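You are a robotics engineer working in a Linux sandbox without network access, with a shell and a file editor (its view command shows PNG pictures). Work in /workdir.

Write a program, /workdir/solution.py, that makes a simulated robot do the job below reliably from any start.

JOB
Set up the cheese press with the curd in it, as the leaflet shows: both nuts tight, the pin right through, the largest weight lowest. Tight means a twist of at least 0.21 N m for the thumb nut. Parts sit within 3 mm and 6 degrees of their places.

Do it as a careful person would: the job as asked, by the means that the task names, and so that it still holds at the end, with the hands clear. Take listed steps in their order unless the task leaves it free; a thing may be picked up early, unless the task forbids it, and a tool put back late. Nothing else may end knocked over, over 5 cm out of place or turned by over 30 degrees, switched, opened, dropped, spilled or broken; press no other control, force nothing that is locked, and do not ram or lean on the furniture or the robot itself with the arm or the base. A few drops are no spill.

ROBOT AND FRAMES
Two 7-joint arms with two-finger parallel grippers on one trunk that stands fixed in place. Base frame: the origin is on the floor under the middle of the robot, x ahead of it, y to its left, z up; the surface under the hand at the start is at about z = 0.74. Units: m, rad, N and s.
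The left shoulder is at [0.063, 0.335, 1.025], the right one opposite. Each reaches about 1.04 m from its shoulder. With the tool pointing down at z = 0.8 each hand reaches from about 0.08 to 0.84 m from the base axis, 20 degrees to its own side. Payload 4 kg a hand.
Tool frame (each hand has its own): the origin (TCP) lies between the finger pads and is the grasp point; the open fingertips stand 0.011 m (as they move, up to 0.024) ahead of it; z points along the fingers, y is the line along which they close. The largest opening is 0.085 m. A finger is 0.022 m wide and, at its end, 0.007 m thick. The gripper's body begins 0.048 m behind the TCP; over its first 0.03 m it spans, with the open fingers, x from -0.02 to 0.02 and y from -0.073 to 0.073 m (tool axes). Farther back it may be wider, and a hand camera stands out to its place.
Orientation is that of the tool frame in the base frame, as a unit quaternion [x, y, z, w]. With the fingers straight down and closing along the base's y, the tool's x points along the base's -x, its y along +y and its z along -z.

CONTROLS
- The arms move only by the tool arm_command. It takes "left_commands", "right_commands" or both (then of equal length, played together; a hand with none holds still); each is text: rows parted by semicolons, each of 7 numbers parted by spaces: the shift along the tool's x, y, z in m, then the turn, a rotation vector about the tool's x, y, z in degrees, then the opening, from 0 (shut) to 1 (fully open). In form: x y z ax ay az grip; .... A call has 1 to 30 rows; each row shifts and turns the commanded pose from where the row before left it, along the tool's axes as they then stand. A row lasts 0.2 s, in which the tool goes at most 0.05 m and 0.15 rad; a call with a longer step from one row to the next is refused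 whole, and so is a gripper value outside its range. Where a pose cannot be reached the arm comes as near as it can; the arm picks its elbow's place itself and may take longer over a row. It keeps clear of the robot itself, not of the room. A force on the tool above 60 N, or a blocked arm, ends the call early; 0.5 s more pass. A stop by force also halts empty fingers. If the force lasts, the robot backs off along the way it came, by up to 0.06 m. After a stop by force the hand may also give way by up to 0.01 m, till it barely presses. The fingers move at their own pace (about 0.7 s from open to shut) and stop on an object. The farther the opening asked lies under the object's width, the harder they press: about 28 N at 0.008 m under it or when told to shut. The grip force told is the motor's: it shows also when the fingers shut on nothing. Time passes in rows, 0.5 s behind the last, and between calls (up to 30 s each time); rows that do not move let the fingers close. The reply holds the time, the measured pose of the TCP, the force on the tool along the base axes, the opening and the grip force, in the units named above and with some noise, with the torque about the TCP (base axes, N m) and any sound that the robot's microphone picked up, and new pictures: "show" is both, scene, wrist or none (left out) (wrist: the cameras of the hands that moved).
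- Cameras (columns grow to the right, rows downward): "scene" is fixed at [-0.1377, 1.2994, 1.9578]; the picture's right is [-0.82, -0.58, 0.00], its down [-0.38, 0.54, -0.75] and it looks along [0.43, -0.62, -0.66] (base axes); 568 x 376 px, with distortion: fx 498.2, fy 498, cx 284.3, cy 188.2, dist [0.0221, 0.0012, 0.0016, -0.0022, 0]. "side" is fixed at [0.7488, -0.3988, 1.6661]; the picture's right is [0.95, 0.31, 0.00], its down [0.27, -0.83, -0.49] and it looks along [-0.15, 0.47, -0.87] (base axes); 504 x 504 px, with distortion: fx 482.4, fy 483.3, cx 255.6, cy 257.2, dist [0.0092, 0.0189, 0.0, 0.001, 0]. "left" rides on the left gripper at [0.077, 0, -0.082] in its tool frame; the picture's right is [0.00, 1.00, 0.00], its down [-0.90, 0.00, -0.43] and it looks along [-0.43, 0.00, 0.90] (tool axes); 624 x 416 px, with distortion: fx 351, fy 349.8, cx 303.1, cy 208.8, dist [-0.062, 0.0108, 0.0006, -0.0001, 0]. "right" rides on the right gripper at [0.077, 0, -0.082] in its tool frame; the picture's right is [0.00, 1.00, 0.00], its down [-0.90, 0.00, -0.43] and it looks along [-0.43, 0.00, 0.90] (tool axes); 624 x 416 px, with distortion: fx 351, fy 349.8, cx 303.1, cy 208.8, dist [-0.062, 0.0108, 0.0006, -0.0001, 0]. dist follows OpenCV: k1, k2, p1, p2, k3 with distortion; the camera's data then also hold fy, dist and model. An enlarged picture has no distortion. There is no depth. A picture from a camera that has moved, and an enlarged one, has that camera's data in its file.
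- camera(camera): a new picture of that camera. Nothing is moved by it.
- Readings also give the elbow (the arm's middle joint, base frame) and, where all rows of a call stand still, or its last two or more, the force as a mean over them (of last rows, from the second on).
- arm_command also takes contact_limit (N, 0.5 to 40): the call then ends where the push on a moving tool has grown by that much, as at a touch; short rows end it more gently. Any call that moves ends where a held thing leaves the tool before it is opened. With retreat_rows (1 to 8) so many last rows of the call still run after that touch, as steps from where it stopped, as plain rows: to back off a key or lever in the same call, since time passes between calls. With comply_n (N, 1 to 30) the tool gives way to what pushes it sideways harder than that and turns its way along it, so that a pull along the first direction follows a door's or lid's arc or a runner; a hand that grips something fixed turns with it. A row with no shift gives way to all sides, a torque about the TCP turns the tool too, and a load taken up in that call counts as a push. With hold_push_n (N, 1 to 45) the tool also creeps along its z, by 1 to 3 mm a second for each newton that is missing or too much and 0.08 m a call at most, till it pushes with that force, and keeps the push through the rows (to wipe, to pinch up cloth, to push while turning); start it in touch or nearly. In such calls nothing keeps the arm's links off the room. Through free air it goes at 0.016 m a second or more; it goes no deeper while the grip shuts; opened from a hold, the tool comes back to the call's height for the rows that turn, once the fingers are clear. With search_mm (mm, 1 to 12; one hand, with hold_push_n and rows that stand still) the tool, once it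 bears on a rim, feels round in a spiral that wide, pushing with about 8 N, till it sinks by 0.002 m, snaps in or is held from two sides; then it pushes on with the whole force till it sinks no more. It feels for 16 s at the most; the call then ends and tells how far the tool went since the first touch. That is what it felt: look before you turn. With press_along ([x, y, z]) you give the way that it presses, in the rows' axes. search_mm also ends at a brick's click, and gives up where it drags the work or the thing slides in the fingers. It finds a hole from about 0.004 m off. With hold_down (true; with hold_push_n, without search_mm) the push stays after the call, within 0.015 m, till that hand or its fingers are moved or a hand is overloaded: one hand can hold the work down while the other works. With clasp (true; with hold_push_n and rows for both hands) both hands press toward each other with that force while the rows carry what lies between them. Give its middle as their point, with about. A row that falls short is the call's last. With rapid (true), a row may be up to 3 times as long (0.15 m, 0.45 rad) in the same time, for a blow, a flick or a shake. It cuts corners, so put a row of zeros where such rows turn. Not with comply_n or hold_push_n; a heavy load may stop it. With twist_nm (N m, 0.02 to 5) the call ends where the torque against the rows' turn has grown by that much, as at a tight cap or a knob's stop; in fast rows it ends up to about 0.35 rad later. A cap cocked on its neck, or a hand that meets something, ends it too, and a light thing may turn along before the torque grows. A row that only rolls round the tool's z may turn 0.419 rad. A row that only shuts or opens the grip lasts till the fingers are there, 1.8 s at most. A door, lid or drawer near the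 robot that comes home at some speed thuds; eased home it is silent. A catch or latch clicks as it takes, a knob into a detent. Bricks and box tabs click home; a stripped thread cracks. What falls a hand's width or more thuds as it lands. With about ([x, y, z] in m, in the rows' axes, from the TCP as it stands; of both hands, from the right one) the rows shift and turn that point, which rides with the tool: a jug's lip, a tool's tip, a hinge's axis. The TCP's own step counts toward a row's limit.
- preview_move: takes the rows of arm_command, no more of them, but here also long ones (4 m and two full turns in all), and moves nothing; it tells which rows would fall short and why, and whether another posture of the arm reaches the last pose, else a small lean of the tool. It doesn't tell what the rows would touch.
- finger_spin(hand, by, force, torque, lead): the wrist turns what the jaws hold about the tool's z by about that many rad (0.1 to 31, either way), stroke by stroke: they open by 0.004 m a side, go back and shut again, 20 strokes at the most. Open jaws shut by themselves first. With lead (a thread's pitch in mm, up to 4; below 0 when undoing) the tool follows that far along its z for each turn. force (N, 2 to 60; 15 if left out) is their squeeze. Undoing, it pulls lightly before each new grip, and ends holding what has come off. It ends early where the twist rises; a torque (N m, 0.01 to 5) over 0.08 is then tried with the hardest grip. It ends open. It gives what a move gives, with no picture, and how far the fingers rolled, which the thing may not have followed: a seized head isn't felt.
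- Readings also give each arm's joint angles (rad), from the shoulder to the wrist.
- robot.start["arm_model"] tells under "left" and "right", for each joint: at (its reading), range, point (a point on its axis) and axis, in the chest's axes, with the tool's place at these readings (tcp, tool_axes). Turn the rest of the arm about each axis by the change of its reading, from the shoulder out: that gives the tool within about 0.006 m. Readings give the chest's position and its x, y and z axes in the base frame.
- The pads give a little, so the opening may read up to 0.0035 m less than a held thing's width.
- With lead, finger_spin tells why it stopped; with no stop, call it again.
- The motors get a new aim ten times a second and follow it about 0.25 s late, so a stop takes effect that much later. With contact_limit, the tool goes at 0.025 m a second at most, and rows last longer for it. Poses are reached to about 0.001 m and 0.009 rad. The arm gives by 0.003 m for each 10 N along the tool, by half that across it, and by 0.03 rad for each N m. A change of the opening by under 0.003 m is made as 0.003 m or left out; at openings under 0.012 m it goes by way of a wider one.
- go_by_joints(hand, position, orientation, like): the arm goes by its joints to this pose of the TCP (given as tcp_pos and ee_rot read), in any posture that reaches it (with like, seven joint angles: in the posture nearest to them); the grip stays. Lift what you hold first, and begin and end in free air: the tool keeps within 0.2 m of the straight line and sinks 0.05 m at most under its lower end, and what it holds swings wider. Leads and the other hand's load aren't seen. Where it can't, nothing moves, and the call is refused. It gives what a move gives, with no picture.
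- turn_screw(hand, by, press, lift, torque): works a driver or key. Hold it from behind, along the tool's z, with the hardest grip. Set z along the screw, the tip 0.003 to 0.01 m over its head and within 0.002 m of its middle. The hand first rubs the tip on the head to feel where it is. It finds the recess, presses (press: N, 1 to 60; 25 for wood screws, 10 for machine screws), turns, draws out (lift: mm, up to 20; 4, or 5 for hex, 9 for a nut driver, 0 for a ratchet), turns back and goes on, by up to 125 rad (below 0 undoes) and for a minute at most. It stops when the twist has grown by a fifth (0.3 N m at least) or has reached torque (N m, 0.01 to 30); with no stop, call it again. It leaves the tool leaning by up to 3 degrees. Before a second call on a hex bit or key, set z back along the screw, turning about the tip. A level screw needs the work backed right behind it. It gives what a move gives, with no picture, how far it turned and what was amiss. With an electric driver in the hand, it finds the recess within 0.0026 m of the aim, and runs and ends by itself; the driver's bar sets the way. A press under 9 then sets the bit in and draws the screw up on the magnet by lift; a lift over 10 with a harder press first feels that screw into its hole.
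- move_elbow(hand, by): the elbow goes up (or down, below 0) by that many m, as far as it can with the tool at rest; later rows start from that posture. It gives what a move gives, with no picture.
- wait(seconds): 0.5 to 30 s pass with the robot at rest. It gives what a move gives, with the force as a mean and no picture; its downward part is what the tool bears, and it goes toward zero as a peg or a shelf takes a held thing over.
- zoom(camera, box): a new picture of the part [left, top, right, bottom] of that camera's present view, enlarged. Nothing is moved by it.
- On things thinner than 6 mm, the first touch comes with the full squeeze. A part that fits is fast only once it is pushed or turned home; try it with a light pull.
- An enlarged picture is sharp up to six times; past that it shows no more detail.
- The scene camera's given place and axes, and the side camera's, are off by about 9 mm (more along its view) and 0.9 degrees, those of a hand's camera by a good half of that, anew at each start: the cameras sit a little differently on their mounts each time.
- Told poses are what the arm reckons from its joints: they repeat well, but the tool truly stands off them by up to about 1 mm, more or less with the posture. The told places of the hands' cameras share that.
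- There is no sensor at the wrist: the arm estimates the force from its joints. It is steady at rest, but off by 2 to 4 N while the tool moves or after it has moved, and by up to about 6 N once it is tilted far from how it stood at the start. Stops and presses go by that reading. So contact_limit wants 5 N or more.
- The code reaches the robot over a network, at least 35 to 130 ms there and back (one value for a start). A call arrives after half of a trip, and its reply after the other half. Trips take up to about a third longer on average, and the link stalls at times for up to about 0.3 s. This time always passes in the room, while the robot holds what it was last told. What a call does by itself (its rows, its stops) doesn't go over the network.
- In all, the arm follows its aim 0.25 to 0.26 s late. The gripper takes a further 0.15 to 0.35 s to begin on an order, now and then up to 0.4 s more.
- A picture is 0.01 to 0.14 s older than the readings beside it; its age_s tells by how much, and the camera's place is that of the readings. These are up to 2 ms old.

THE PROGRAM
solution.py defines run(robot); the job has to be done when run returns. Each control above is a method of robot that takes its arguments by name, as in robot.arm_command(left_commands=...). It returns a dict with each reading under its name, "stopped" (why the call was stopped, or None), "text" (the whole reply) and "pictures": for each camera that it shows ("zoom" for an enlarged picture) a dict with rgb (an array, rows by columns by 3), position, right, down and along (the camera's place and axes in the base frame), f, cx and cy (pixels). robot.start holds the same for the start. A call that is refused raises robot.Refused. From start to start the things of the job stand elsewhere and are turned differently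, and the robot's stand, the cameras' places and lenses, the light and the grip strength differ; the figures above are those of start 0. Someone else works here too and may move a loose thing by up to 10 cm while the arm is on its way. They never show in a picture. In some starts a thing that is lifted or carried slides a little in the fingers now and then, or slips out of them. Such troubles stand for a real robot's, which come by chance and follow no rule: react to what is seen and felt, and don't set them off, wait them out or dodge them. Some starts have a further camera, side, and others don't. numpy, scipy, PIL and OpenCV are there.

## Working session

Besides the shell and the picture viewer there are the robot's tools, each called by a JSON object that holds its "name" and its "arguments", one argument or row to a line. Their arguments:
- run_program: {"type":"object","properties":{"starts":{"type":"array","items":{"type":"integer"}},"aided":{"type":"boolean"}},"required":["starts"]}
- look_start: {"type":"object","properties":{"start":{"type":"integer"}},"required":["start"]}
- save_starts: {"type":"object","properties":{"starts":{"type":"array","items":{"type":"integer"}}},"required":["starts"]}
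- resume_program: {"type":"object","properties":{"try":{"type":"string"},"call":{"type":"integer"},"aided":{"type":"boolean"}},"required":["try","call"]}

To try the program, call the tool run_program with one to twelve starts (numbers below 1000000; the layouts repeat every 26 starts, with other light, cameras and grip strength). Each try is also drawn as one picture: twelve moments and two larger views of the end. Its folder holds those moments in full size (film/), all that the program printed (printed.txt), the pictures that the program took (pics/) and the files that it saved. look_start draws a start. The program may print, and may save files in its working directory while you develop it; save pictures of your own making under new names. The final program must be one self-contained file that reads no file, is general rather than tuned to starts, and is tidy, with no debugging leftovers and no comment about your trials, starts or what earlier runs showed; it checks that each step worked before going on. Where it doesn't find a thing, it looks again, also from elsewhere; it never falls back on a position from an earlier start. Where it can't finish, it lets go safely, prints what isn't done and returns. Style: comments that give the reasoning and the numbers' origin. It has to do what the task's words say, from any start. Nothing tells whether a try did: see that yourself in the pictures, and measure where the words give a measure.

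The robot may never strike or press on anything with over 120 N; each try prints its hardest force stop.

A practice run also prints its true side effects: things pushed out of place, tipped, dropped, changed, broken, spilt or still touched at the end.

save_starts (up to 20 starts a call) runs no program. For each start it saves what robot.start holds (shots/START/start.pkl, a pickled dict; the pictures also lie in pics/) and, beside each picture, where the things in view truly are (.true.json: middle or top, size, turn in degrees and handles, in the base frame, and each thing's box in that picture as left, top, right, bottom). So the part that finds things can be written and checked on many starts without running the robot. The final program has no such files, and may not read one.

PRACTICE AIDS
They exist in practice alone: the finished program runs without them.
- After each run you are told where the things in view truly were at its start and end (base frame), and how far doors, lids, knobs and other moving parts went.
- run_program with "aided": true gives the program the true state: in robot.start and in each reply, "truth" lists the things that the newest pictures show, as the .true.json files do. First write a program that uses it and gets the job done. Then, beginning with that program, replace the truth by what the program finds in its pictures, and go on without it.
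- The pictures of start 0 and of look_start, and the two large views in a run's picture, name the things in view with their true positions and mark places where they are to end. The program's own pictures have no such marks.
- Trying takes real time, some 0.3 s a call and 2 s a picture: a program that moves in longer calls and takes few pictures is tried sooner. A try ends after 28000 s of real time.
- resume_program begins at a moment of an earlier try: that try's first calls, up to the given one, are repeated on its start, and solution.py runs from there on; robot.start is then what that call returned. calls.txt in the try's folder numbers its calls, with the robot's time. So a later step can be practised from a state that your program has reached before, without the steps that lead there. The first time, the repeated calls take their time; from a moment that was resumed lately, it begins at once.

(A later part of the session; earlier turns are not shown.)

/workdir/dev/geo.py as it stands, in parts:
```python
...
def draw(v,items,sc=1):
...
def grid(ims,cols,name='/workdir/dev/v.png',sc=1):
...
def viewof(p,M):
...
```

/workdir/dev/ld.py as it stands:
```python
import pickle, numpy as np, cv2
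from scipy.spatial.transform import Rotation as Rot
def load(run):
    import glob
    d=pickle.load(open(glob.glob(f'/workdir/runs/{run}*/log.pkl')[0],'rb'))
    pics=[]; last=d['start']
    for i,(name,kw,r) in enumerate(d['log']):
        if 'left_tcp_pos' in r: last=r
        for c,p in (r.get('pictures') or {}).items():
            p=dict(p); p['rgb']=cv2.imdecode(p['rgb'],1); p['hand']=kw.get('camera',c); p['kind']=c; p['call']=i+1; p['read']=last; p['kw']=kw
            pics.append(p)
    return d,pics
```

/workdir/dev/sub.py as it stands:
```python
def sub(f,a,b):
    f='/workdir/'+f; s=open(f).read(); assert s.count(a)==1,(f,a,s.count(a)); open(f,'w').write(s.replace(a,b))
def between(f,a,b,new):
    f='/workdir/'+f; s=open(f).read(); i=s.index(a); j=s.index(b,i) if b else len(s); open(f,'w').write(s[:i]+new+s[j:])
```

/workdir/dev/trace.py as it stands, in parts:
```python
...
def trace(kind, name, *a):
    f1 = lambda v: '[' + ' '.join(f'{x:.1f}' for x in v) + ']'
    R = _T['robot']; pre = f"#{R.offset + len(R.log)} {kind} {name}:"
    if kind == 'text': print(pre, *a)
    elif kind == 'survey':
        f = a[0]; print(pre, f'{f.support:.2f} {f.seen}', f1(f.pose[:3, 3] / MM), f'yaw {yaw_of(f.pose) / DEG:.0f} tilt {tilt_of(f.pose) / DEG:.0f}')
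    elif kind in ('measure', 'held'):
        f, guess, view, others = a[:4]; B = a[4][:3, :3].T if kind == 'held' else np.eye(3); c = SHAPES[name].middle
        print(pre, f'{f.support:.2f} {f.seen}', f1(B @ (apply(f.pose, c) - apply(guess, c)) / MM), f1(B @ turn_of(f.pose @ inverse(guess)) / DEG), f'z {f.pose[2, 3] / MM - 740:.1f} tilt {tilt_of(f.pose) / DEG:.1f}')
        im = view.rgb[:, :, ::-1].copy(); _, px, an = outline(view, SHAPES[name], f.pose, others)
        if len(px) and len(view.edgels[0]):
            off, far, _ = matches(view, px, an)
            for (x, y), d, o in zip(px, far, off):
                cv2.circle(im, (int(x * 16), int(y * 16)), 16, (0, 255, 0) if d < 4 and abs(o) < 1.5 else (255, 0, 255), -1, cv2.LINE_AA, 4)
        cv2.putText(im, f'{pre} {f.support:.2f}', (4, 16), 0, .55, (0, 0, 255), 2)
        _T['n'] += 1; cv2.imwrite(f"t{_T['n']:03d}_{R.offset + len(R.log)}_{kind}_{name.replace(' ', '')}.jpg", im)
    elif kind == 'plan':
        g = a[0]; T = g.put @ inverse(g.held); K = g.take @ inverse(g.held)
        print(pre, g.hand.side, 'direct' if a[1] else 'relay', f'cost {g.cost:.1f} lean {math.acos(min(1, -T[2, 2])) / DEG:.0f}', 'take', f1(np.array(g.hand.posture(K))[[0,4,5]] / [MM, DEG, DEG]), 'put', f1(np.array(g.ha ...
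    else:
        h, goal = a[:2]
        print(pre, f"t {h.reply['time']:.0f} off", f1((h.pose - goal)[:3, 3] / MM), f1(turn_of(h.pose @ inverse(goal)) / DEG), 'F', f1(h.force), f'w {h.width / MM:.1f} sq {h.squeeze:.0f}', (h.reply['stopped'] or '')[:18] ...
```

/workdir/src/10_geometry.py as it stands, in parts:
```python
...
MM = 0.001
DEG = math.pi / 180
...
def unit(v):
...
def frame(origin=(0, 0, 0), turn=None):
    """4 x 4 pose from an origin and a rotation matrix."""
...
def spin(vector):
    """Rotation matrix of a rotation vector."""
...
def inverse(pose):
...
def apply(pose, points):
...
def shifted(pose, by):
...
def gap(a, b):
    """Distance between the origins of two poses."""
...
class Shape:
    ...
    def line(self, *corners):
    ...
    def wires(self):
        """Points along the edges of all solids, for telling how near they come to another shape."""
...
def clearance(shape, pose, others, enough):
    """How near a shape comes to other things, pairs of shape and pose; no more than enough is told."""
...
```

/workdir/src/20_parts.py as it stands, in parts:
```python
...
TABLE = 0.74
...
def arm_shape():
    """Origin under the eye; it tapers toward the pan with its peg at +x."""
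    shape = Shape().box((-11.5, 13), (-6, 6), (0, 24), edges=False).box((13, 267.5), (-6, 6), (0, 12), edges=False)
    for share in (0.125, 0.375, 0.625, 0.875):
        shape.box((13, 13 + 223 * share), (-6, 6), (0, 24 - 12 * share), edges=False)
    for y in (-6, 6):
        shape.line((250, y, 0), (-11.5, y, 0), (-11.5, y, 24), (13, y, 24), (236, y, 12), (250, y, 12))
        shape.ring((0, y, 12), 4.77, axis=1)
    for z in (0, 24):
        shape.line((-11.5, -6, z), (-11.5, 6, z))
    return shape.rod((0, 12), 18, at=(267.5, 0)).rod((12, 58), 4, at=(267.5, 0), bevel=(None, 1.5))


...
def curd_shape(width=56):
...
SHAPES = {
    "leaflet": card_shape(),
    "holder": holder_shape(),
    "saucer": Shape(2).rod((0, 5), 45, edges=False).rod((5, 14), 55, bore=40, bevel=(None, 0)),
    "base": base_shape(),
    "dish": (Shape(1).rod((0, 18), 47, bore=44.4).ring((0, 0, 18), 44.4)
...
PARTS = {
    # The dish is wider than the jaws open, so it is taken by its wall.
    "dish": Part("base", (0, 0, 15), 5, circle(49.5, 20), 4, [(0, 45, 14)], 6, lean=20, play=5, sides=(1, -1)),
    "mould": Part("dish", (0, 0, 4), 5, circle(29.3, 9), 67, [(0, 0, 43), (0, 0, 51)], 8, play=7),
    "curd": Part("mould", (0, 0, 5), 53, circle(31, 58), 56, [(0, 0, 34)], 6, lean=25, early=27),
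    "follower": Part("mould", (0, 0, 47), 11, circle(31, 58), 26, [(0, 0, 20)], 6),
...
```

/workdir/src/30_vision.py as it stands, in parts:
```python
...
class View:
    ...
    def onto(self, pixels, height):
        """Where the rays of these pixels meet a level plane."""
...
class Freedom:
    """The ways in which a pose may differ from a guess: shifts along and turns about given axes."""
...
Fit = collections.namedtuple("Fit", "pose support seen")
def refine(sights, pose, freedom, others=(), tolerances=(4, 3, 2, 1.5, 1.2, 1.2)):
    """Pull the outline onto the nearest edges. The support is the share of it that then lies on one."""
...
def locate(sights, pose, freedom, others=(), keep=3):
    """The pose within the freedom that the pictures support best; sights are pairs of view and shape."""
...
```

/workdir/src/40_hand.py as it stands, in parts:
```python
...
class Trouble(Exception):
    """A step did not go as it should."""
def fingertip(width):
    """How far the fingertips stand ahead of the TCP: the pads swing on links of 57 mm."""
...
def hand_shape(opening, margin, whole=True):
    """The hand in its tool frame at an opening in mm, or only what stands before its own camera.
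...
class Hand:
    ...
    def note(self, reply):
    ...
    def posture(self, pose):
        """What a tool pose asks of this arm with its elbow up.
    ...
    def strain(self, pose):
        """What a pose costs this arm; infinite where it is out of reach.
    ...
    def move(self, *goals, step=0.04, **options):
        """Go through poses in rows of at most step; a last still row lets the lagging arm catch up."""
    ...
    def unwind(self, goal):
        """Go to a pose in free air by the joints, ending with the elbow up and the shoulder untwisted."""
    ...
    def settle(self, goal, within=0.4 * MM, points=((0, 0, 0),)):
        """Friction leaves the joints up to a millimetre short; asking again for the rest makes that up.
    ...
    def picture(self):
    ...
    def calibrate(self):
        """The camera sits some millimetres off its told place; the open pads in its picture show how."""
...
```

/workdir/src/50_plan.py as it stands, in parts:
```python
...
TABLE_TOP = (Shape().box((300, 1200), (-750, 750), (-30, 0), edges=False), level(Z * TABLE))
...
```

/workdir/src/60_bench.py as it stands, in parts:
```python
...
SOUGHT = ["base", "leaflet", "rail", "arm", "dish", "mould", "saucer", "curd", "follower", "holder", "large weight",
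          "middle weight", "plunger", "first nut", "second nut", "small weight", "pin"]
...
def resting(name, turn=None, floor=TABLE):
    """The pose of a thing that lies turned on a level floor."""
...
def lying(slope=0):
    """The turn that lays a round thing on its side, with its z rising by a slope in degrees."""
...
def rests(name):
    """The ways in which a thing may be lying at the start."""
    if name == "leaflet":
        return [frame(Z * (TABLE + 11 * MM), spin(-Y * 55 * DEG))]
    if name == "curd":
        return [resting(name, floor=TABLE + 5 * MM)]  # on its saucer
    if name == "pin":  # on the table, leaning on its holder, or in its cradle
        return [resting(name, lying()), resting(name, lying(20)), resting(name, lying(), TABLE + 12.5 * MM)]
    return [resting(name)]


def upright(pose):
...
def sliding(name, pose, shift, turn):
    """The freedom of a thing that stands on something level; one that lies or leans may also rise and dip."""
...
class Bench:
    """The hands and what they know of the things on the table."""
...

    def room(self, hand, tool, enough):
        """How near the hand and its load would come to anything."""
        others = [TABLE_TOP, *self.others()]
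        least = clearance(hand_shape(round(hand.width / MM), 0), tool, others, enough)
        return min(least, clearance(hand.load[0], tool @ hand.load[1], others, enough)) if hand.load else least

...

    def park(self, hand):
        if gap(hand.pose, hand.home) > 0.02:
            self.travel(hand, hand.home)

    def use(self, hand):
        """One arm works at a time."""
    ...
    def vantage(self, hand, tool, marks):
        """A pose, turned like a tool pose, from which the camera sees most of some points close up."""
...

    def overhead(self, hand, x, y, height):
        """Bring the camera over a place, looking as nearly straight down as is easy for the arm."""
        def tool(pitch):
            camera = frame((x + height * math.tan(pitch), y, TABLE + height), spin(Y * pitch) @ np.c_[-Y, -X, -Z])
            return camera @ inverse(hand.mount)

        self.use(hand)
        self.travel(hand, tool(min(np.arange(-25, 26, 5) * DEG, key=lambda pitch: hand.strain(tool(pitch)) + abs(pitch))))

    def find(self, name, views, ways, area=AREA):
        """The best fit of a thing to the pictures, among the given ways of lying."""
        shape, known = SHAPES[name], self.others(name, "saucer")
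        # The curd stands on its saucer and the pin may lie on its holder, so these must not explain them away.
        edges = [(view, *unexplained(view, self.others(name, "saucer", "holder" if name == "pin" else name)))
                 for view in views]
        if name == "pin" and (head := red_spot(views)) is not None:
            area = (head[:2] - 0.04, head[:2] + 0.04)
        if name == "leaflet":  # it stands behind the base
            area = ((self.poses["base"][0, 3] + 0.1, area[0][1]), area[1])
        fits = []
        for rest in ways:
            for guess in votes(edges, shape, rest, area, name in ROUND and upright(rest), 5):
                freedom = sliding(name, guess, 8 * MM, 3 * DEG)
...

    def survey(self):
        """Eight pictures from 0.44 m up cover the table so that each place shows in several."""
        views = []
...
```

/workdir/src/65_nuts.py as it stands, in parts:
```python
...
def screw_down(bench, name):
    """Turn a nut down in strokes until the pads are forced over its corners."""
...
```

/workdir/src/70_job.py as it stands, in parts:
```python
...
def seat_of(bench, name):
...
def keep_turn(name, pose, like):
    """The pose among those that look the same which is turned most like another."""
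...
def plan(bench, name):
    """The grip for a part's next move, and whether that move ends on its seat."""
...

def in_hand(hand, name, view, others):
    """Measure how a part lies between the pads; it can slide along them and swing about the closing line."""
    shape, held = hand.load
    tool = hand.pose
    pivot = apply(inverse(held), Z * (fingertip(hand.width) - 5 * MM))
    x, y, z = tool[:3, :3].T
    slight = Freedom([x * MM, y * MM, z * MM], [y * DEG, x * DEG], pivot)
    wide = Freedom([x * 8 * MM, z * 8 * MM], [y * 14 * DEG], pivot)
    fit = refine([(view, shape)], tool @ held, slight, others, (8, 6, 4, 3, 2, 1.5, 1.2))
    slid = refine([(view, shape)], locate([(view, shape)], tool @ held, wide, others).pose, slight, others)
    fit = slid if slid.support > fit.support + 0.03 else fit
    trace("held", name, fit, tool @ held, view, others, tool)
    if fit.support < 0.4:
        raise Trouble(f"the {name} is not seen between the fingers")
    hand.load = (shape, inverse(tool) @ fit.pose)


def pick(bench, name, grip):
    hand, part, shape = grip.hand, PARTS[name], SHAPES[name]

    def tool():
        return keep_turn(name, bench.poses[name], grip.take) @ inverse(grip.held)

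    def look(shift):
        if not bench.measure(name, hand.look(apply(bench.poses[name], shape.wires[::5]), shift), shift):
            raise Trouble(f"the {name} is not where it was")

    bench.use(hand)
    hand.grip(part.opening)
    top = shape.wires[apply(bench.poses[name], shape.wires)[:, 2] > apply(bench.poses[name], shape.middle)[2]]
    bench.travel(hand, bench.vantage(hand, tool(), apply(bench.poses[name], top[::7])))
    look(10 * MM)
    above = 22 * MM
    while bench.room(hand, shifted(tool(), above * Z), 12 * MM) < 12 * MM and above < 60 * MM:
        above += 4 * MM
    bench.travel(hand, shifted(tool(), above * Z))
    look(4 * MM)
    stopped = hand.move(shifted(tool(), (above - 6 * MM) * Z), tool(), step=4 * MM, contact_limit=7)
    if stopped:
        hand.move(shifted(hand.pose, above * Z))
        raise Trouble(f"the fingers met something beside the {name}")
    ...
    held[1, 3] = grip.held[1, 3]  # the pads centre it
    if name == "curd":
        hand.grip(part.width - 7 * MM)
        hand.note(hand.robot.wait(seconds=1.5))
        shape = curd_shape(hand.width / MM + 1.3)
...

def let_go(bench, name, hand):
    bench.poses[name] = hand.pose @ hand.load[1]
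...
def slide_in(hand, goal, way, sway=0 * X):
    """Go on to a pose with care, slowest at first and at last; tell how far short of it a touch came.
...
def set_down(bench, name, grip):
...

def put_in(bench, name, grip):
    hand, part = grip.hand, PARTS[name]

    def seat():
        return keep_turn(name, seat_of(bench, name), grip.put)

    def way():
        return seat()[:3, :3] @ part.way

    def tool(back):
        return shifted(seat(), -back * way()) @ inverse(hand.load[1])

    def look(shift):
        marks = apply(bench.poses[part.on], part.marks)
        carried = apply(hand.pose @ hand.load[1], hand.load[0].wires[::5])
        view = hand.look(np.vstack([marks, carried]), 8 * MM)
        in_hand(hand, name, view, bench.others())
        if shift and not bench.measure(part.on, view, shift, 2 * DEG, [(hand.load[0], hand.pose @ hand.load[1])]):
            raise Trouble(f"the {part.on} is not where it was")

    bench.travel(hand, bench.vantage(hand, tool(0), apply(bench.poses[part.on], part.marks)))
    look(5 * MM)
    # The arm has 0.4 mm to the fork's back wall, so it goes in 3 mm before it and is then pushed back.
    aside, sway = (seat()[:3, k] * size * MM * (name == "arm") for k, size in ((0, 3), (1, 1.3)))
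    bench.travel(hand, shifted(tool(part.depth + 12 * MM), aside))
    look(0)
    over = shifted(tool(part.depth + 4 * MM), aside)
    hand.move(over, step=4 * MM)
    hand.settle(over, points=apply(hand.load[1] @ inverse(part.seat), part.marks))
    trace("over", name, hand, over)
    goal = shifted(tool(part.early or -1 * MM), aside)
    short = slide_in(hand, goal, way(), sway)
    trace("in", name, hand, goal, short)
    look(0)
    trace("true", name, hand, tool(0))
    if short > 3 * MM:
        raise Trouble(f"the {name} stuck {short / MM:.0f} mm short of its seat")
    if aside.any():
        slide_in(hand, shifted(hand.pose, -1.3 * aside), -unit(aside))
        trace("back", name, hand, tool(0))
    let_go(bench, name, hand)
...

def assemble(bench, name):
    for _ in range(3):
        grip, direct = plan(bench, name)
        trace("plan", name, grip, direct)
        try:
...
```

View /workdir/dev/v.png

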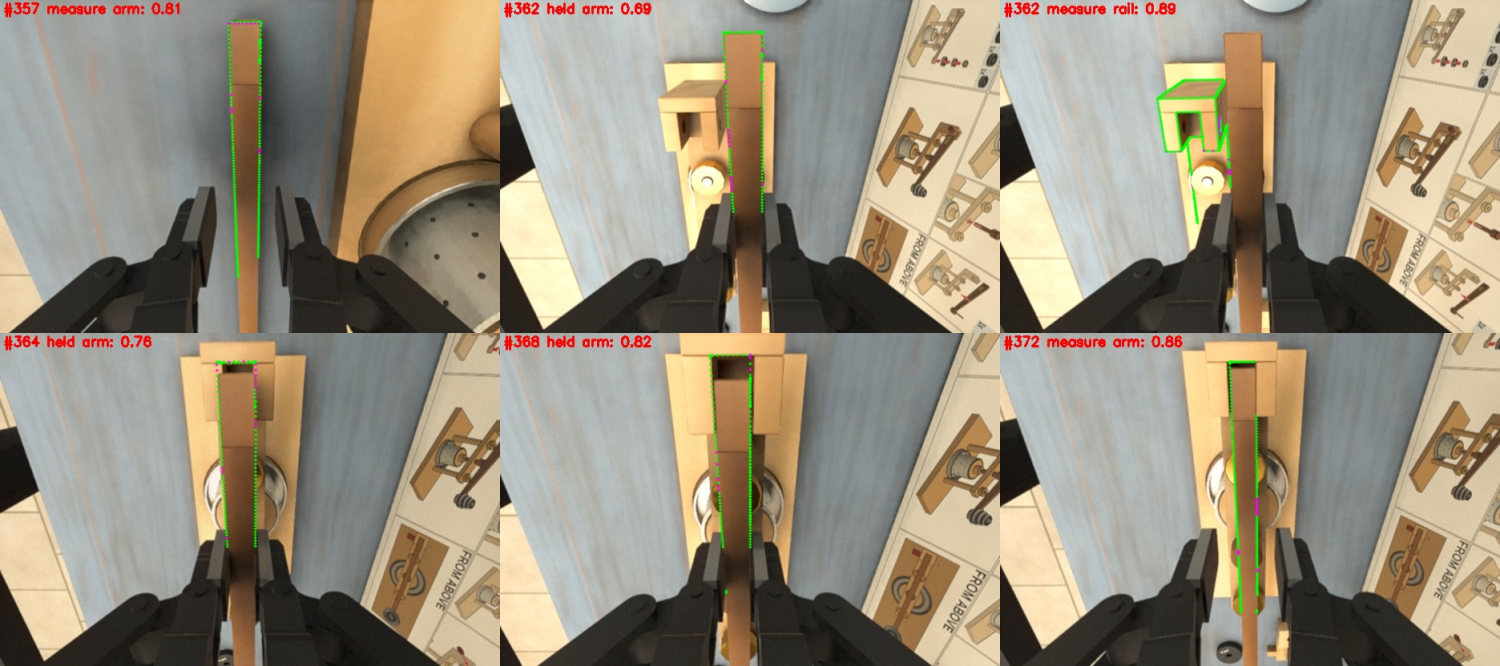

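```bash
cd /workdir; python - <<'P'
import sys; sys.path.insert(0,'dev')
from sub import *
sub('src/20_parts.py','''    for z in (0, 24):
        shape.line((-11.5, -6, z), (-11.5, 6, z))
''','''    for x, z in ((-11.5, 0), (-11.5, 24), (13, 24)):
        shape.line((x, -6, z), (x, 6, z))
''')
sub('src/60_bench.py','''    """The ways in which a thing may be lying at the start."""''','''    """The ways in which a thing may be lying."""''')
sub('src/60_bench.py','''    if name == "curd":
        return [resting(name, floor=TABLE + 5 * MM)]  # on its saucer
''','''    if name == "curd":  # on its saucer or beside it
        return [resting(name, floor=TABLE + 5 * MM), resting(name)]
''')
sub('src/60_bench.py','''        return [resting(name, lying()), resting(name, lying(20)), resting(name, lying(), TABLE + 12.5 * MM)]
''','''        return [*(resting(name, lying(slope)) for slope in (0, 10, 20, -12)), resting(name, lying(), TABLE + 12.5 * MM)]
''')
between('src/60_bench.py','    def room(','    def park(','''    def room(self, hand, tool, enough, floor=0.0):
        """How near the hand and its load would come to anything, or to a floor above the table."""
        others = [(TABLE_TOP[0], shifted(TABLE_TOP[1], floor * Z)), *self.others()]
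        least = clearance(hand_shape(round(hand.width / MM), 0), tool, others, enough)
        return min(least, clearance(hand.load[0], tool @ hand.load[1], others, enough)) if hand.load else least

    def travel(self, hand, goal):
        """Go to a pose straight up, across and straight down, no higher than it takes to pass everything."""
        margin = 18 * MM
        at, angle = hand.between(hand.pose, goal)
        count = math.ceil(max(gap(hand.pose, goal) / 0.035, angle / 0.13, 1))
        poses, lifts = [at(k / count) for k in range(count + 1)], np.zeros(count + 1)
        for k, pose in enumerate(poses):
            # Loose things may have been moved, so the open table is crossed above the tallest of them.
            floor = 60 * MM * (min(gap(pose, hand.pose), gap(pose, goal)) > 0.08)
            while (room := self.room(hand, shifted(pose, Z * lifts[k]), margin, floor)) < margin:
                lifts[k] += max(margin - room, 8 * MM)
        lifts = ndimage.maximum_filter1d(lifts, 3)
        for a, b in itertools.combinations(range(count + 1), 2):  # no dips between two heights
            lifts[a:b + 1] = np.maximum(lifts[a:b + 1], np.linspace(lifts[a], lifts[b], b - a + 1))
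        way = [shifted(pose, Z * lift) for pose, lift in zip(poses, lifts)]
        stopped = hand.move(way[0], *way, goal, step=0.048)
        trace("joints", "", hand, goal)
        if stopped or gap(hand.pose, goal) > 6 * MM:
            raise Trouble(f"the {hand.side} hand did not get through: {stopped or 'it fell short'}")

''')
between('src/60_bench.py','    def overhead(','    def find(','''    def overhead(self, hand, x, y, height):
        """Bring the camera over a place, looking as nearly straight down as is easy for the arm."""
        def tool(pitch, rise):
            camera = frame((x + rise * math.tan(pitch), y, TABLE + rise), spin(Y * pitch) @ np.c_[-Y, -X, -Z])
            return camera @ inverse(hand.mount)

        self.use(hand)
        options = itertools.product(np.arange(-45, 26, 5) * DEG, height + np.arange(8) * 0.03)
        for option in sorted(options, key=lambda option: hand.strain(tool(*option)) + abs(option[0]) + 5 * option[1]):
            if hand.strain(tool(*option)) < math.inf and self.room(hand, tool(*option), 25 * MM) >= 25 * MM:
                return self.travel(hand, tool(*option))
        raise Trouble(f"the {hand.side} camera cannot get over the table there")

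''')
between('src/60_bench.py','    def survey(',None,'''    def sweep(self):
        """Eight pictures from 0.44 m up cover the table so that each place shows in several."""
        views = []
        for hand in self.hands:
            side = np.sign(hand.shoulder[1])
            for x, y in ((0.47, 0.43), (0.73, 0.43), (0.73, 0.14), (0.47, 0.14)):
                self.overhead(hand, x, side * y + 0.03, 0.44)
                views.append(hand.picture())
        return views

    def around(self, place, height, reach):
        """Two pictures of a piece of the table, from far enough apart to tell heights."""
        hand = min(self.hands, key=lambda hand: np.linalg.norm(hand.shoulder[:2] - place[:2]))
        views = []
        for side in (-1, 1):
            self.overhead(hand, place[0], place[1] + side * height / 4, height)
            views.append(hand.look(np.array([[*place[:2], TABLE]]), reach))
        return views

    def survey(self):
        views = self.sweep()
        for name in SOUGHT:
            fit = self.find(name, views, rests(name)[:1])
            trace("survey", name, fit)
            if fit.support > 0.4 or name == "pin" and fit.pose is not None:
                self.poses[name] = fit.pose

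    def seek(self, name, place=None):
        """Find a thing anew: round a place if there is one, else on the whole table."""
        fit = Fit(None, 0.0, 0)
        if place is not None:
            fit = self.find(name, self.around(place, 0.34, 0.17), rests(name), (place[:2] - 0.17, place[:2] + 0.17))
            trace("survey", name, fit)
        if fit.support < 0.45:
            fit = self.find(name, self.sweep(), rests(name))
            trace("survey", name, fit)
        if fit.support < (0.2 if name == "pin" else 0.4):
            raise Trouble(f"the {name} is nowhere to be seen")
        self.put(name, fit.pose)

    def close_up(self, name):
        """The pin is too thin for the pictures from high up to tell how it lies."""
        place = apply(self.poses[name], SHAPES[name].middle)
        views = self.around(place, 0.2, 0.06)
        fit = self.find(name, views, rests(name), (place[:2] - 0.05, place[:2] + 0.05))
        trace("survey", name, fit)
        for view in views:
            trace("measure", name, fit, self.poses[name], view, self.others(name))
        if fit.support < 0.45:
            raise Trouble(f"the {name} is not where it was")
        self.put(name, fit.pose)

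    def put(self, name, pose):
        """Note where a thing is; the parts of the press move together."""
        if name in self.press:
            change = pose @ inverse(self.poses[name])
            self.poses.update({other: change @ self.poses[other] for other in self.press})
        self.poses[name] = pose

    def measure(self, name, views, shift, turn=5 * DEG, extra=()):
        """Correct a thing's pose by close pictures."""
        pose = self.poses[name]
        fit = locate([(view, SHAPES[name]) for view in views], pose, sliding(name, pose, shift, turn),
                     [*self.others(name), *extra])
        trace("measure", name, fit, pose, views[-1], [*self.others(name), *extra])
        if fit.support < 0.5 or fit.seen < 25:
            raise Trouble(f"the {name} is not where it was")
        self.put(name, fit.pose)
''')
between('src/70_job.py','def in_hand(','def let_go(','''def in_hand(hand, name, view, others):
    """Measure how a part lies between the pads; it can slide along them and swing about the closing line."""
    shape, held = hand.load
    tool = hand.pose
    pivot = apply(inverse(held), Z * (fingertip(hand.width) - 5 * MM))
    x, y, z = tool[:3, :3].T
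    rocking = [x * DEG] if name in ("dish", "curd") else []  # the others have flat or straight sides
    slight = Freedom([x * MM, y * MM, z * MM], [y * DEG, *rocking], pivot)
    wide = Freedom([x * 8 * MM, z * 8 * MM], [y * 14 * DEG], pivot)
    fit = refine([(view, shape)], tool @ held, slight, others, (6, 4, 3, 2, 1.5, 1.2))
    slid = refine([(view, shape)], locate([(view, shape)], tool @ held, wide, others).pose, slight, others)
    fit = slid if slid.support > fit.support + 0.06 else fit
    trace("held", name, fit, tool @ held, view, others, tool)
    if fit.support < 0.4:
        raise Trouble(f"the {name} is not seen between the fingers")
    hand.load = (shape, inverse(tool) @ fit.pose)


def pick(bench, name, grip):
    hand, part, shape = grip.hand, PARTS[name], SHAPES[name]
    views = []

    def tool():
        return keep_turn(name, bench.poses[name], grip.take) @ inverse(grip.held)

    def look(shift):
        views.append(hand.look(apply(bench.poses[name], shape.wires[::5]), shift))
        # One picture does for a thing that stands on the table, since its height is known.
        bench.measure(name, views[-1:] if upright(bench.poses[name]) else views, shift)

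    bench.use(hand)
    hand.grip(part.opening)
    points = apply(bench.poses[name], shape.wires[::3])
    bench.travel(hand, bench.vantage(hand, tool(), points[points[:, 2] > points[:, 2].mean()]))
    look(10 * MM)
    above = 22 * MM
    while bench.room(hand, shifted(tool(), above * Z), 12 * MM) < 12 * MM and above < 60 * MM:
        above += 4 * MM
    bench.travel(hand, shifted(tool(), above * Z))
    look(4 * MM)
    if hand.move(shifted(tool(), (above - 6 * MM) * Z), tool(), step=4 * MM, contact_limit=7):
        raise Trouble(f"the fingers met something beside the {name}")
    hand.settle(tool(), 0.8 * MM)
    trace("at", name, hand, tool())
    held = inverse(hand.pose) @ keep_turn(name, bench.poses[name], grip.take)
    held[1, 3] = grip.held[1, 3]  # the pads centre it
    if name == "curd":
        # 7 mm of squash take about 3 N: enough to carry it and well under the 7 N that dent it.
        hand.grip(part.width - 7 * MM)
        hand.note(hand.robot.wait(seconds=1.5))
        shape = curd_shape(hand.width / MM + 1.3)
    else:
        hand.grip(part.width - 12 * MM)
        if not -3.5 * MM < hand.width - part.width < 2.5 * MM:
            raise Trouble(f"the fingers did not close on the {name}")
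    trace("shut", name, hand, tool())
    hand.load = (shape, held)
    del bench.poses[name]
    if hand.move(shifted(hand.pose, 25 * MM * Z), step=8 * MM):
        raise Trouble(f"the {name} did not come up: {hand.reply['stopped']}")


''')
between('src/70_job.py','def put_in(',None,'''def put_in(bench, name, grip):
    hand, part = grip.hand, PARTS[name]

    def seat():
        return keep_turn(name, seat_of(bench, name), grip.put)

    def way():
        return seat()[:3, :3] @ part.way

    def tool(back):
        return shifted(seat(), -back * way()) @ inverse(hand.load[1])

    def look(*points):
        view = hand.look(np.vstack([apply(hand.pose @ hand.load[1], hand.load[0].wires[::5]), *points]), 8 * MM)
        in_hand(hand, name, view, bench.others())
        return view

    marks = apply(bench.poses[part.on], part.marks)
    bench.travel(hand, bench.vantage(hand, tool(0), marks))
    bench.measure(part.on, [look(marks)], 6 * MM, 3 * DEG, [(hand.load[0], hand.pose @ hand.load[1])])
    # The arm has 0.4 mm to the fork's back wall, so it goes in 3 mm before it and is then pushed back.
    aside, sway = (seat()[:3, k] * size * MM * (name == "arm") for k, size in ((0, 3), (1, 1.3)))
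    bench.travel(hand, shifted(tool(part.depth + 12 * MM), aside))
    look()
    over = shifted(tool(part.depth + 4 * MM), aside)
    hand.move(over, step=4 * MM)
    hand.settle(over, points=apply(hand.load[1] @ inverse(part.seat), part.marks))
    trace("over", name, hand, over)
    goal = shifted(tool(part.early or -1 * MM), aside)
    short = slide_in(hand, goal, way(), sway)
    trace("in", name, hand, goal, short)
    look()
    trace("true", name, hand, tool(0))
    if short > 3.3 * MM:
        hand.move(over, step=8 * MM)
        raise Trouble(f"the {name} stuck {short / MM:.0f} mm short of its seat")
    if aside.any():
        slide_in(hand, shifted(hand.pose, -1.3 * aside), -unit(aside))
        trace("back", name, hand, tool(0))
    let_go(bench, name, hand)
    bench.poses[name] = seat()


def check(bench, name, hand):
    """See from above the opened fingers that a part sits on its seat."""
    shape, seat = SHAPES[name], bench.poses[name]
    hand.move(shifted(hand.pose, 45 * MM * Z), step=0.015)
    view = hand.look(apply(seat, shape.wires[::5]), 8 * MM)
    fit = locate([(view, shape)], seat, sliding(name, seat, 4 * MM, 2 * DEG), bench.others(name))
    trace("measure", name, fit, seat, view, bench.others(name))
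    if fit.support < 0.5 or gap(fit.pose, seat) > 3.5 * MM:
        raise Trouble(f"the {name} is not seen on its seat")
    bench.press.append(name)


def recover(bench, name):
    """Leave both hands empty and clear of the work; tell where a part was last."""
    for hand in bench.hands:
        if hand.load:
            if hand.width > PARTS[name].width - 4 * MM:
                raise Trouble("holding")
            let_go(bench, name, hand)
        if bench.room(hand, hand.pose, 15 * MM) < 15 * MM:
            hand.grip(PARTS[name].opening)
            hand.move(shifted(hand.pose, 45 * MM * Z), step=0.015)
    return apply(bench.poses.pop(name), SHAPES[name].middle) if name in bench.poses else None


def assemble(bench, name):
    place = None
    for _ in range(5):
        try:
            if name not in bench.poses:
                bench.seek(name, place)
            if name == "pin":
                bench.close_up(name)
            grip, direct = plan(bench, name)
            trace("plan", name, grip, direct)
            pick(bench, name, grip)
            if not direct:
                set_down(bench, name, grip)
                continue
            put_in(bench, name, grip)
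            return check(bench, name, screw_down(bench, name) if "nut" in name else grip.hand)
        except Trouble as trouble:
            print(trouble)
            place = recover(bench, name)
    raise Trouble(f"the {name} could not be put in")


def begin(robot):
    bench = Bench(robot)
    for hand in bench.hands:
        hand.calibrate()
        hand.move(shifted(hand.pose, 0.05 * Z))
        hand.unwind(hand.home)
    bench.survey()
    bench.table = Delaunay(np.vstack([apply(pose, shape.wires)[:, :2] for shape, pose in bench.others()]))
    return bench
''')
sub('dev/trace.py',"    elif kind == 'survey':\n        f = a[0];","""    elif kind == 'joints':
        h = a[0]; _, heading, lean, elbow, bend, roll = h.posture(a[1]); d = h.joints - [h.heading_sign * heading, lean, 0, elbow, 0, bend, h.roll_sign * roll]
        if abs(d).max() > 0.7 or gap(h.pose, a[1]) > 3 * MM: print(pre, h.side, f1(h.joints), f1(d), f'{gap(h.pose, a[1]) / MM:.1f}')
    elif kind == 'survey' and a[0].pose is None: print(pre, 'none')
    elif kind == 'survey':
        f = a[0];""")
sub('dev/x_job.py','''            assemble(bench, name)
''','''            assemble(bench, name)
        for hand in bench.hands: bench.park(hand)
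        print('DONE')
''')
P
dev/b; python dev/rs.py 030 pin
```

```text
1664 solution.py
resume 030_start19 call 372
```

{"name": "resume_program", "arguments": {
  "try": "030_start19",
  "call": 372
}}

```text
start 19: the program ran to its end; ended at 968 s after 120 calls; force stops 0; side effects: none; picture: runs/031_start19/film.png
truly, at the start (base frame, m): cheese press base middle [0.591, 0.068, 0.812], turned -89.0 degrees; whey dish middle [0.43, 0.298, 0.749], turned -109.0 degrees; cheese mould middle [0.508, 0.432, 0.769], turned -152.0 degrees; round of curd middle [0.646, 0.33, 0.766], turned -88.0 degrees; wooden follower middle [0.725, 0.497, 0.754], turned 39.0 degrees; head rail middle [0.421, 0.078, 0.772], turned -86.0 degrees; press plunger middle [0.722, 0.068, 0.771], turned 133.0 degrees; press arm middle [0.48, 0.047, 0.769], turned -90.0 degrees; pivot pin middle [0.723, -0.26, 0.747], turned 88.0 degrees; large iron weight middle [0.594, -0.369, 0.746], turned -68.0 degrees; middle iron weight middle [0.558, -0.239, 0.746], turned -150.0 degrees; small iron weight middle [0.469, -0.288, 0.746], turned 111.0 degrees; thumb nut middle [0.359, 0.079, 0.747], turned -35.0 degrees; thumb nut middle [0.571, -0.131, 0.747], turned -126.0 degrees; curd saucer middle [0.646, 0.33, 0.747], turned -88.0 degrees; pin holder middle [0.652, -0.21, 0.753], turned -90.0 degrees
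truly, at the end (base frame, m): cheese press base middle [0.59, 0.067, 0.812], turned -89.0 degrees; whey dish middle [0.591, 0.086, 0.764], turned -123.0 degrees; cheese mould middle [0.591, 0.086, 0.788], turned 164.0 degrees; wooden follower middle [0.591, 0.087, 0.82], turned -5.0 degrees; head rail middle [0.59, 0.114, 0.887], turned -89.0 degrees; press plunger middle [0.59, 0.087, 0.865], turned 134.0 degrees; press arm middle [0.591, 0.066, 0.924], turned -89.0 degrees; pivot pin middle [0.584, 0.203, 0.909], turned -89.0 degrees; large iron weight middle [0.594, -0.064, 0.911], turned -38.0 degrees; middle iron weight middle [0.558, -0.239, 0.746], turned -150.0 degrees; small iron weight middle [0.469, -0.288, 0.746], turned 111.0 degrees; thumb nut middle [0.591, 0.023, 0.876], turned -76.0 degrees; thumb nut middle [0.589, 0.151, 0.876], turned -114.0 degrees; pin holder middle [0.652, -0.21, 0.753], turned -90.0 degrees; curd saucer middle [0.646, 0.33, 0.747], turned -88.0 degrees; leaflet middle [0.874, 0.086, 0.873], turned -93.0 degrees
-0.0 0.0] [0.0 0.0 0.0] z 0.0 tilt 0.0
#464 joints : right [-0.3 1.0 -0.8 1.6 0.8 1.0 -0.3] [-0.5 0.2 -0.8 -0.0 0.8 0.2 -0.7] 0.5
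#465 measure middle weight: 0.44 367 [-0.5 -0.2 0.0] [0.0 0.0 0.0] z 0.0 tilt 0.0
the middle weight is not where it was
#466 joints : right [-0.6 0.5 -0.9 1.7 0.6 0.9 -0.5] [-0.6 0.2 -0.9 -0.0 0.6 0.1 -0.5] 0.3
#468 joints : right [-0.1 0.5 -0.8 1.7 0.8 0.9 -1.0] [-0.6 0.1 -0.8 -0.0 0.8 0.2 -0.6] 0.5
#469 survey middle weight: 0.58 864 [557.0 -238.3 740.0] yaw 0 tilt 0
#469 plan middle weight: right direct cost 0.0 lean 0 take [507.8 39.8 -19.5] put [638.2 76.1 -19.2]
#471 joints : right [-0.3 0.9 -0.9 1.7 0.8 1.0 -0.3] [-0.5 0.2 -0.9 -0.0 0.8 0.2 -0.7] 0.5
#472 measure middle weight: 0.54 392 [1.0 0.2 0.0] [0.0 0.0 0.0] z 0.0 tilt 0.0
#473 joints : right [-0.3 1.0 -0.9 1.6 0.9 1.0 -0.3] [-0.5 0.2 -0.9 -0.0 0.9 0.2 -0.7] 0.5
#474 measure middle weight: 0.47 367 [-0.3 -0.3 0.0] [0.0 0.0 0.0] z 0.0 tilt 0.0
the middle weight is not where it was
#475 joints : right [-0.6 0.5 -1.0 1.7 0.6 0.9 -0.6] [-0.7 0.2 -1.0 -0.0 0.6 0.1 -0.5] 1.1
#477 joints : right [-0.1 0.5 -0.9 1.7 0.8 0.9 -1.1] [-0.6 0.1 -0.9 -0.0 0.8 0.2 -0.6] 0.3
#478 survey middle weight: 0.56 865 [557.0 -238.6 740.0] yaw 0 tilt 0
#478 plan middle weight: right direct cost 0.0 lean 0 take [507.8 39.8 -19.5] put [638.2 76.1 -19.2]
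#480 joints : right [-0.4 0.9 -0.9 1.7 0.8 1.0 -0.3] [-0.5 0.2 -0.9 -0.0 0.8 0.3 -0.7] 1.3
#481 measure middle weight: 0.58 388 [1.0 0.3 0.0] [0.0 0.0 0.0] z 0.0 tilt 0.0
#482 joints : right [-0.3 1.0 -0.9 1.6 0.9 1.0 -0.3] [-0.5 0.2 -0.9 -0.0 0.9 0.2 -0.7] 0.6
#483 measure middle weight: 0.43 367 [-0.3 0.1 0.0] [0.0 0.0 0.0] z 0.0 tilt 0.0
the middle weight is not where it was
#484 joints : right [-0.6 0.5 -1.0 1.7 0.7 0.9 -0.6] [-0.6 0.2 -1.0 -0.0 0.7 0.1 -0.6] 1.4
#486 joints : right [-0.2 0.5 -0.9 1.7 0.8 0.9 -1.1] [-0.6 0.2 -0.9 -0.0 0.8 0.2 -0.6] 0.4
#487 survey middle weight: 0.57 864 [557.0 -238.3 740.0] yaw 0 tilt 0
#487 plan middle weight: right direct cost 0.0 lean 0 take [507.8 39.8 -19.5] put [638.2 76.1 -19.2]
#489 joints : right [-0.4 0.9 -0.9 1.7 0.8 1.0 -0.3] [-0.5 0.2 -0.9 -0.0 0.8 0.2 -0.7] 0.6
#490 measure middle weight: 0.57 394 [1.1 0.2 0.0] [0.0 0.0 0.0] z 0.0 tilt 0.0
#491 joints : right [-0.3 1.0 -0.9 1.6 0.9 1.0 -0.3] [-0.5 0.2 -0.9 -0.0 0.9 0.3 -0.7] 0.7
#492 measure middle weight: 0.44 366 [-0.6 -0.4 0.0] [0.0 0.0 0.0] z 0.0 tilt 0.0
the middle weight is not where it was
TROUBLE the middle weight could not be put in
```

```bash
cd /workdir; grep -v joints runs/031_start19/printed.txt | head -48 | cut -c1-200; ls runs/031_start19/t0[0-2]*.jpg | xargs -n1 basename | tr '\n' ' '
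```

```text
#389 survey pin: 0.38 990 [710.6 -262.4 740.4] yaw -2 tilt 78
#393 survey pin: 0.59 618 [734.2 -259.8 748.7] yaw 141 tilt 90
#393 measure pin: 0.59 618 [3.7 3.3 6.3] [17.7 -0.4 -178.8] z 8.7 tilt 89.8
#393 measure pin: 0.59 618 [3.7 3.3 6.3] [17.7 -0.4 -178.8] z 8.7 tilt 89.8
#393 plan pin: right relay cost 0.5 lean 8 take [651.7 55.1 7.9] put [575.8 44.6 -47.1]
#396 measure pin: 0.62 360 [0.5 -0.2 -0.5] [0.0 0.2 0.5] z 8.2 tilt 89.6
#398 measure pin: 0.57 694 [-0.2 0.2 -0.3] [0.0 2.0 -0.5] z 7.6 tilt 87.6
#399 at pin: t 824 off [-0.7 0.4 0.7] [0.1 -0.1 0.1] F [0.8 1.0 1.9] w 26.9 sq 0 
#400 shut pin: t 825 off [-0.6 0.4 0.6] [0.1 -0.1 0.1] F [0.7 1.0 1.9] w 14.8 sq 22 
#403 held pin: 0.77 149 [-0.9 -0.1 0.0] [0.0 -1.5 -0.0] z 31.9 tilt 88.3
#410 survey pin: 0.62 720 [481.3 91.0 747.4] yaw -91 tilt 89
#410 measure pin: 0.62 720 [1.2 1.0 0.2] [-0.9 0.0 -0.6] z 7.4 tilt 89.1
#410 measure pin: 0.62 720 [1.2 1.0 0.2] [-0.9 0.0 -0.6] z 7.4 tilt 89.1
#410 plan pin: left direct cost 0.9 lean 0 take [476.0 35.5 63.5] put [553.5 63.5 -15.1]
#413 measure pin: 0.85 356 [0.1 -0.2 0.7] [-3.0 0.0 0.4] z 7.6 tilt 86.0
#415 measure pin: 0.79 713 [0.1 -0.1 0.5] [-0.3 0.0 0.0] z 8.1 tilt 85.7
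#416 at pin: t 862 off [0.2 -0.8 0.1] [-0.1 0.1 0.0] F [-0.7 -1.7 1.1] w 28.5 sq 0 
#417 shut pin: t 863 off [0.3 -0.8 0.3] [-0.1 -0.0 0.1] F [-0.7 -1.7 1.4] w 14.8 sq 22 
#420 held pin: 0.76 276 [-0.5 0.1 1.1] [-0.0 -1.1 0.0] z 225.7 tilt 91.3
#420 measure rail: 0.83 309 [-1.3 -0.3 0.0] [0.0 0.0 -0.1] z 115.0 tilt 0.0
#422 held pin: 0.81 274 [-0.3 -0.0 0.7] [-0.0 -0.6 -0.0] z 167.1 tilt 90.6
#427 over pin: t 877 off [0.2 0.7 1.1] [0.0 -0.3 0.4] F [-0.4 -1.8 0.0] w 14.8 sq 22 
#428 in pin: t 880 off [-0.8 -0.6 -1.2] [0.0 -0.3 -0.1] F [-2.7 -0.4 0.4] w 14.8 sq 22  0.8
#429 held pin: 0.82 97 [-0.1 -0.1 0.1] [-0.0 0.4 -0.0] z 166.7 tilt 89.3
#429 true pin: t 880 off [-0.1 -0.4 -1.5] [0.0 -0.7 -0.1] F [-2.7 -0.4 0.4] w 14.8 sq 22 
#432 measure pin: 0.86 174 [0.8 -0.9 0.3] [0.1 -5.4 -0.8] z 167.4 tilt 84.6
#432 plan large weight: right direct cost 0.0 lean 0 take [536.9 43.5 -4.2] put [632.8 74.0 -4.0]
#436 measure large weight: 0.76 441 [0.4 0.7 0.0] [0.0 0.0 0.0] z 0.0 tilt 0.0
#438 measure large weight: 0.57 418 [-0.2 -0.1 0.0] [0.0 0.0 0.0] z 0.0 tilt 0.0
#439 at large weight: t 897 off [0.6 -0.3 -0.3] [0.2 -0.2 -0.1] F [1.8 1.0 1.6] w 70.6 sq 0 
#440 shut large weight: t 899 off [0.6 -0.3 -0.3] [0.2 -0.2 -0.1] F [2.3 0.9 1.4] w 52.3 sq 21 
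#443 held large weight: 0.61 349 [0.3 -0.0 -1.0] [0.0 -0.0 0.0] z 258.1 tilt 0.1
#443 measure arm: 0.79 131 [0.9 -0.7 0.0] [0.0 0.0 0.1] z 156.0 tilt 0.0
#445 held large weight: 0.62 351 [0.0 -0.0 -0.1] [-0.0 0.0 -0.0] z 225.8 tilt 0.2
#446 over large weight: t 908 off [-0.3 0.1 0.2] [-0.1 0.2 0.0] F [1.3 0.4 -1.5] w 52.3 sq 21 
#447 in large weight: t 912 off [-0.3 0.2 -0.0] [0.3 -0.3 0.0] F [1.7 0.4 -0.4] w 52.3 sq 21  -0.0
#448 held large weight: 0.59 319 [0.1 -0.0 -0.2] [-0.0 0.1 0.0] z 167.1 tilt 0.5
#448 true large weight: t 912 off [-0.2 0.3 -0.9] [0.3 -0.4 0.0] F [1.7 0.4 -0.4] w 52.3 sq 21 
#451 measure large weight: 0.54 393 [1.7 0.5 0.0] [0.0 0.0 0.0] z 168.0 tilt 0.0
#451 plan middle weight: right direct cost 0.0 lean 0 take [507.9 39.8 -19.5] put [638.2 76.1 -19.2]
#454 measure middle weight: 0.58 392 [0.9 0.0 0.0] [0.0 0.0 0.0] z 0.0 tilt 0.0
#456 measure middle weight: 0.49 367 [-0.4 -0.1 0.0] [0.0 0.0 0.0] z 0.0 tilt 0.0
the middle weight is not where it was
#460 survey middle weight: 0.57 864 [557.4 -238.3 740.0] yaw 0 tilt 0
#460 plan middle weight: right direct cost 0.0 lean 0 take [508.2 39.8 -19.5] put [638.2 76.1 -19.2]
#463 measure middle weight: 0.54 389 [0.5 -0.0 0.0] [0.0 0.0 0.0] z 0.0 tilt 0.0
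#465 measure middle weight: 0.44 367 [-0.5 -0.2 0.0] [0.0 0.0 0.0] z 0.0 tilt 0.0
the middle weight is not where it was
t001_393_measure_pin.jpg t002_393_measure_pin.jpg t003_396_measure_pin.jpg t004_398_measure_pin.jpg t005_403_held_pin.jpg t006_410_measure_pin.jpg t007_410_measure_pin.jpg t008_413_measure_pin.jpg t009_415_measure_pin.jpg t010_420_held_pin.jpg t011_420_measure_rail.jpg t012_422_held_pin.jpg t013_429_held_pin.jpg t014_432_measure_pin.jpg t015_436_measure_largeweight.jpg t016_438_measure_largeweight.jpg t017_443_held_largeweight.jpg t018_443_measure_arm.jpg t019_445_held_largeweight.jpg t020_448_held_largeweight.jpg t021_451_measure_largeweight.jpg t022_454_measure_middleweight.jpg t023_456_measure_middleweight.jpg t024_463_measure_middleweight.jpg t025_465_measure_middleweight.jpg t026_472_measure_middleweight.jpg t027_474_measure_middleweight.jpg t028_481_measure_middleweight.jpg t029_483_measure_middleweight.jpg 
```

```bash
cd /workdir; python dev/tg.py 031 1 4 11 12 13 14 16 21 23
```

```text
['t001_393_measure_pin.jpg', 't004_398_measure_pin.jpg', 't011_420_measure_rail.jpg', 't012_422_held_pin.jpg', 't013_429_held_pin.jpg', 't014_432_measure_pin.jpg', 't016_438_measure_largeweight.jpg', 't021_451_measure_largeweight.jpg', 't023_456_measure_middleweight.jpg']
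```

View /workdir/dev/v.png

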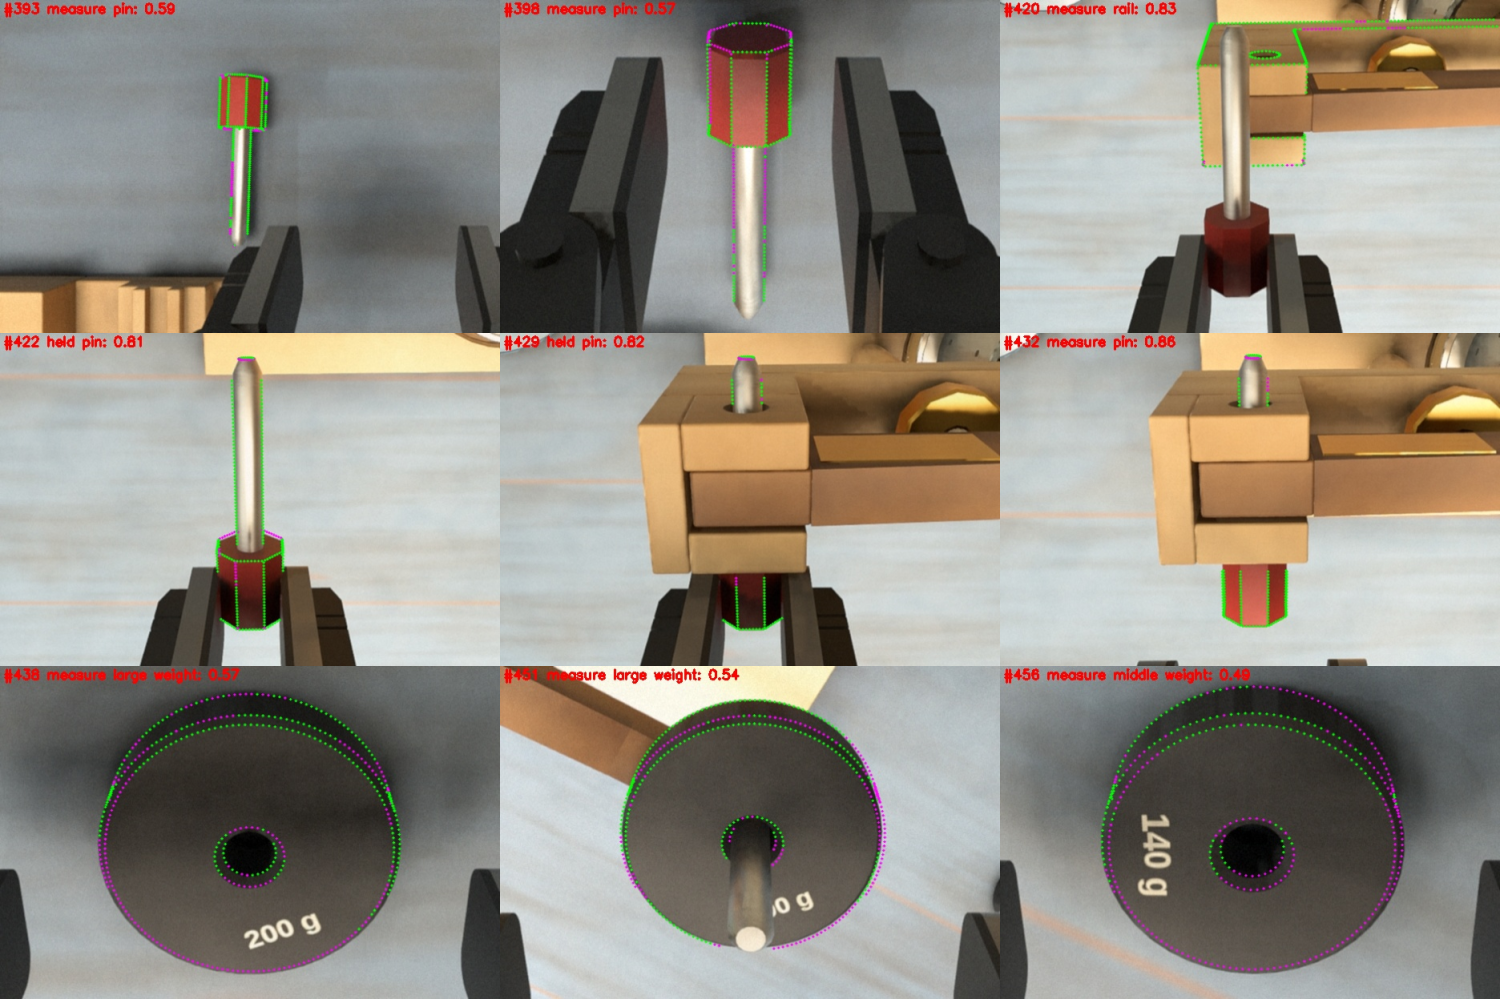

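```bash
cd /workdir; cat dev/src.py; cat > dev/t_w.py <<'P'
exec(open('/workdir/dev/geo.py').read())
d,pics=load('031'); S=pickle.load(open('/workdir/runs/031_start19/snaps.pkl','rb'))
s=S['large weight']; M={h['side']:h['mount'] for h in s['hands']}; W=s['bench']['poses']
ims=[]
for name,calls in (('large weight',(436,438)),('middle weight',(454,456))):
    for c in calls:
        p=[p for p in pics if p['call']+372==c][0]; v=viewof(p,M)
        f=locate([(v,SHAPES[name])],W[name],sliding(name,W[name],.005,0)); 
        px,an,st=v.edgels; r=np.linalg.norm(v.onto(px,TABLE+.0114)[:,:2]-f.pose[:2,3],axis=1)*1000
        print(name,f.support,np.median(st),st.min(),v.f/np.linalg.norm(v.eye-f.pose[:3,3])/1000)
        im=draw(v,[(SHAPES[name],f.pose)],1.3)
        for x,y in px: im[int(y*1.3),int(x*1.3)]=(0,255,255)
        ims.append(im)
grid(ims,2)
P
python dev/t_w.py
```

```text
import glob
for _f in sorted(glob.glob('/workdir/src/*.py')):
    exec(compile(open(_f).read(), _f, 'exec'))
large weight 0.7542658908042025 16.293982 5.4092665 5.187292577333363
large weight 0.5483097431540546 18.090652 5.5383215 6.47089578569653
middle weight 0.5788273230096861 13.186773 5.5865393 6.029806202436512
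middle weight 0.46446086977255424 19.57986 5.684244 7.7786708650970215
```

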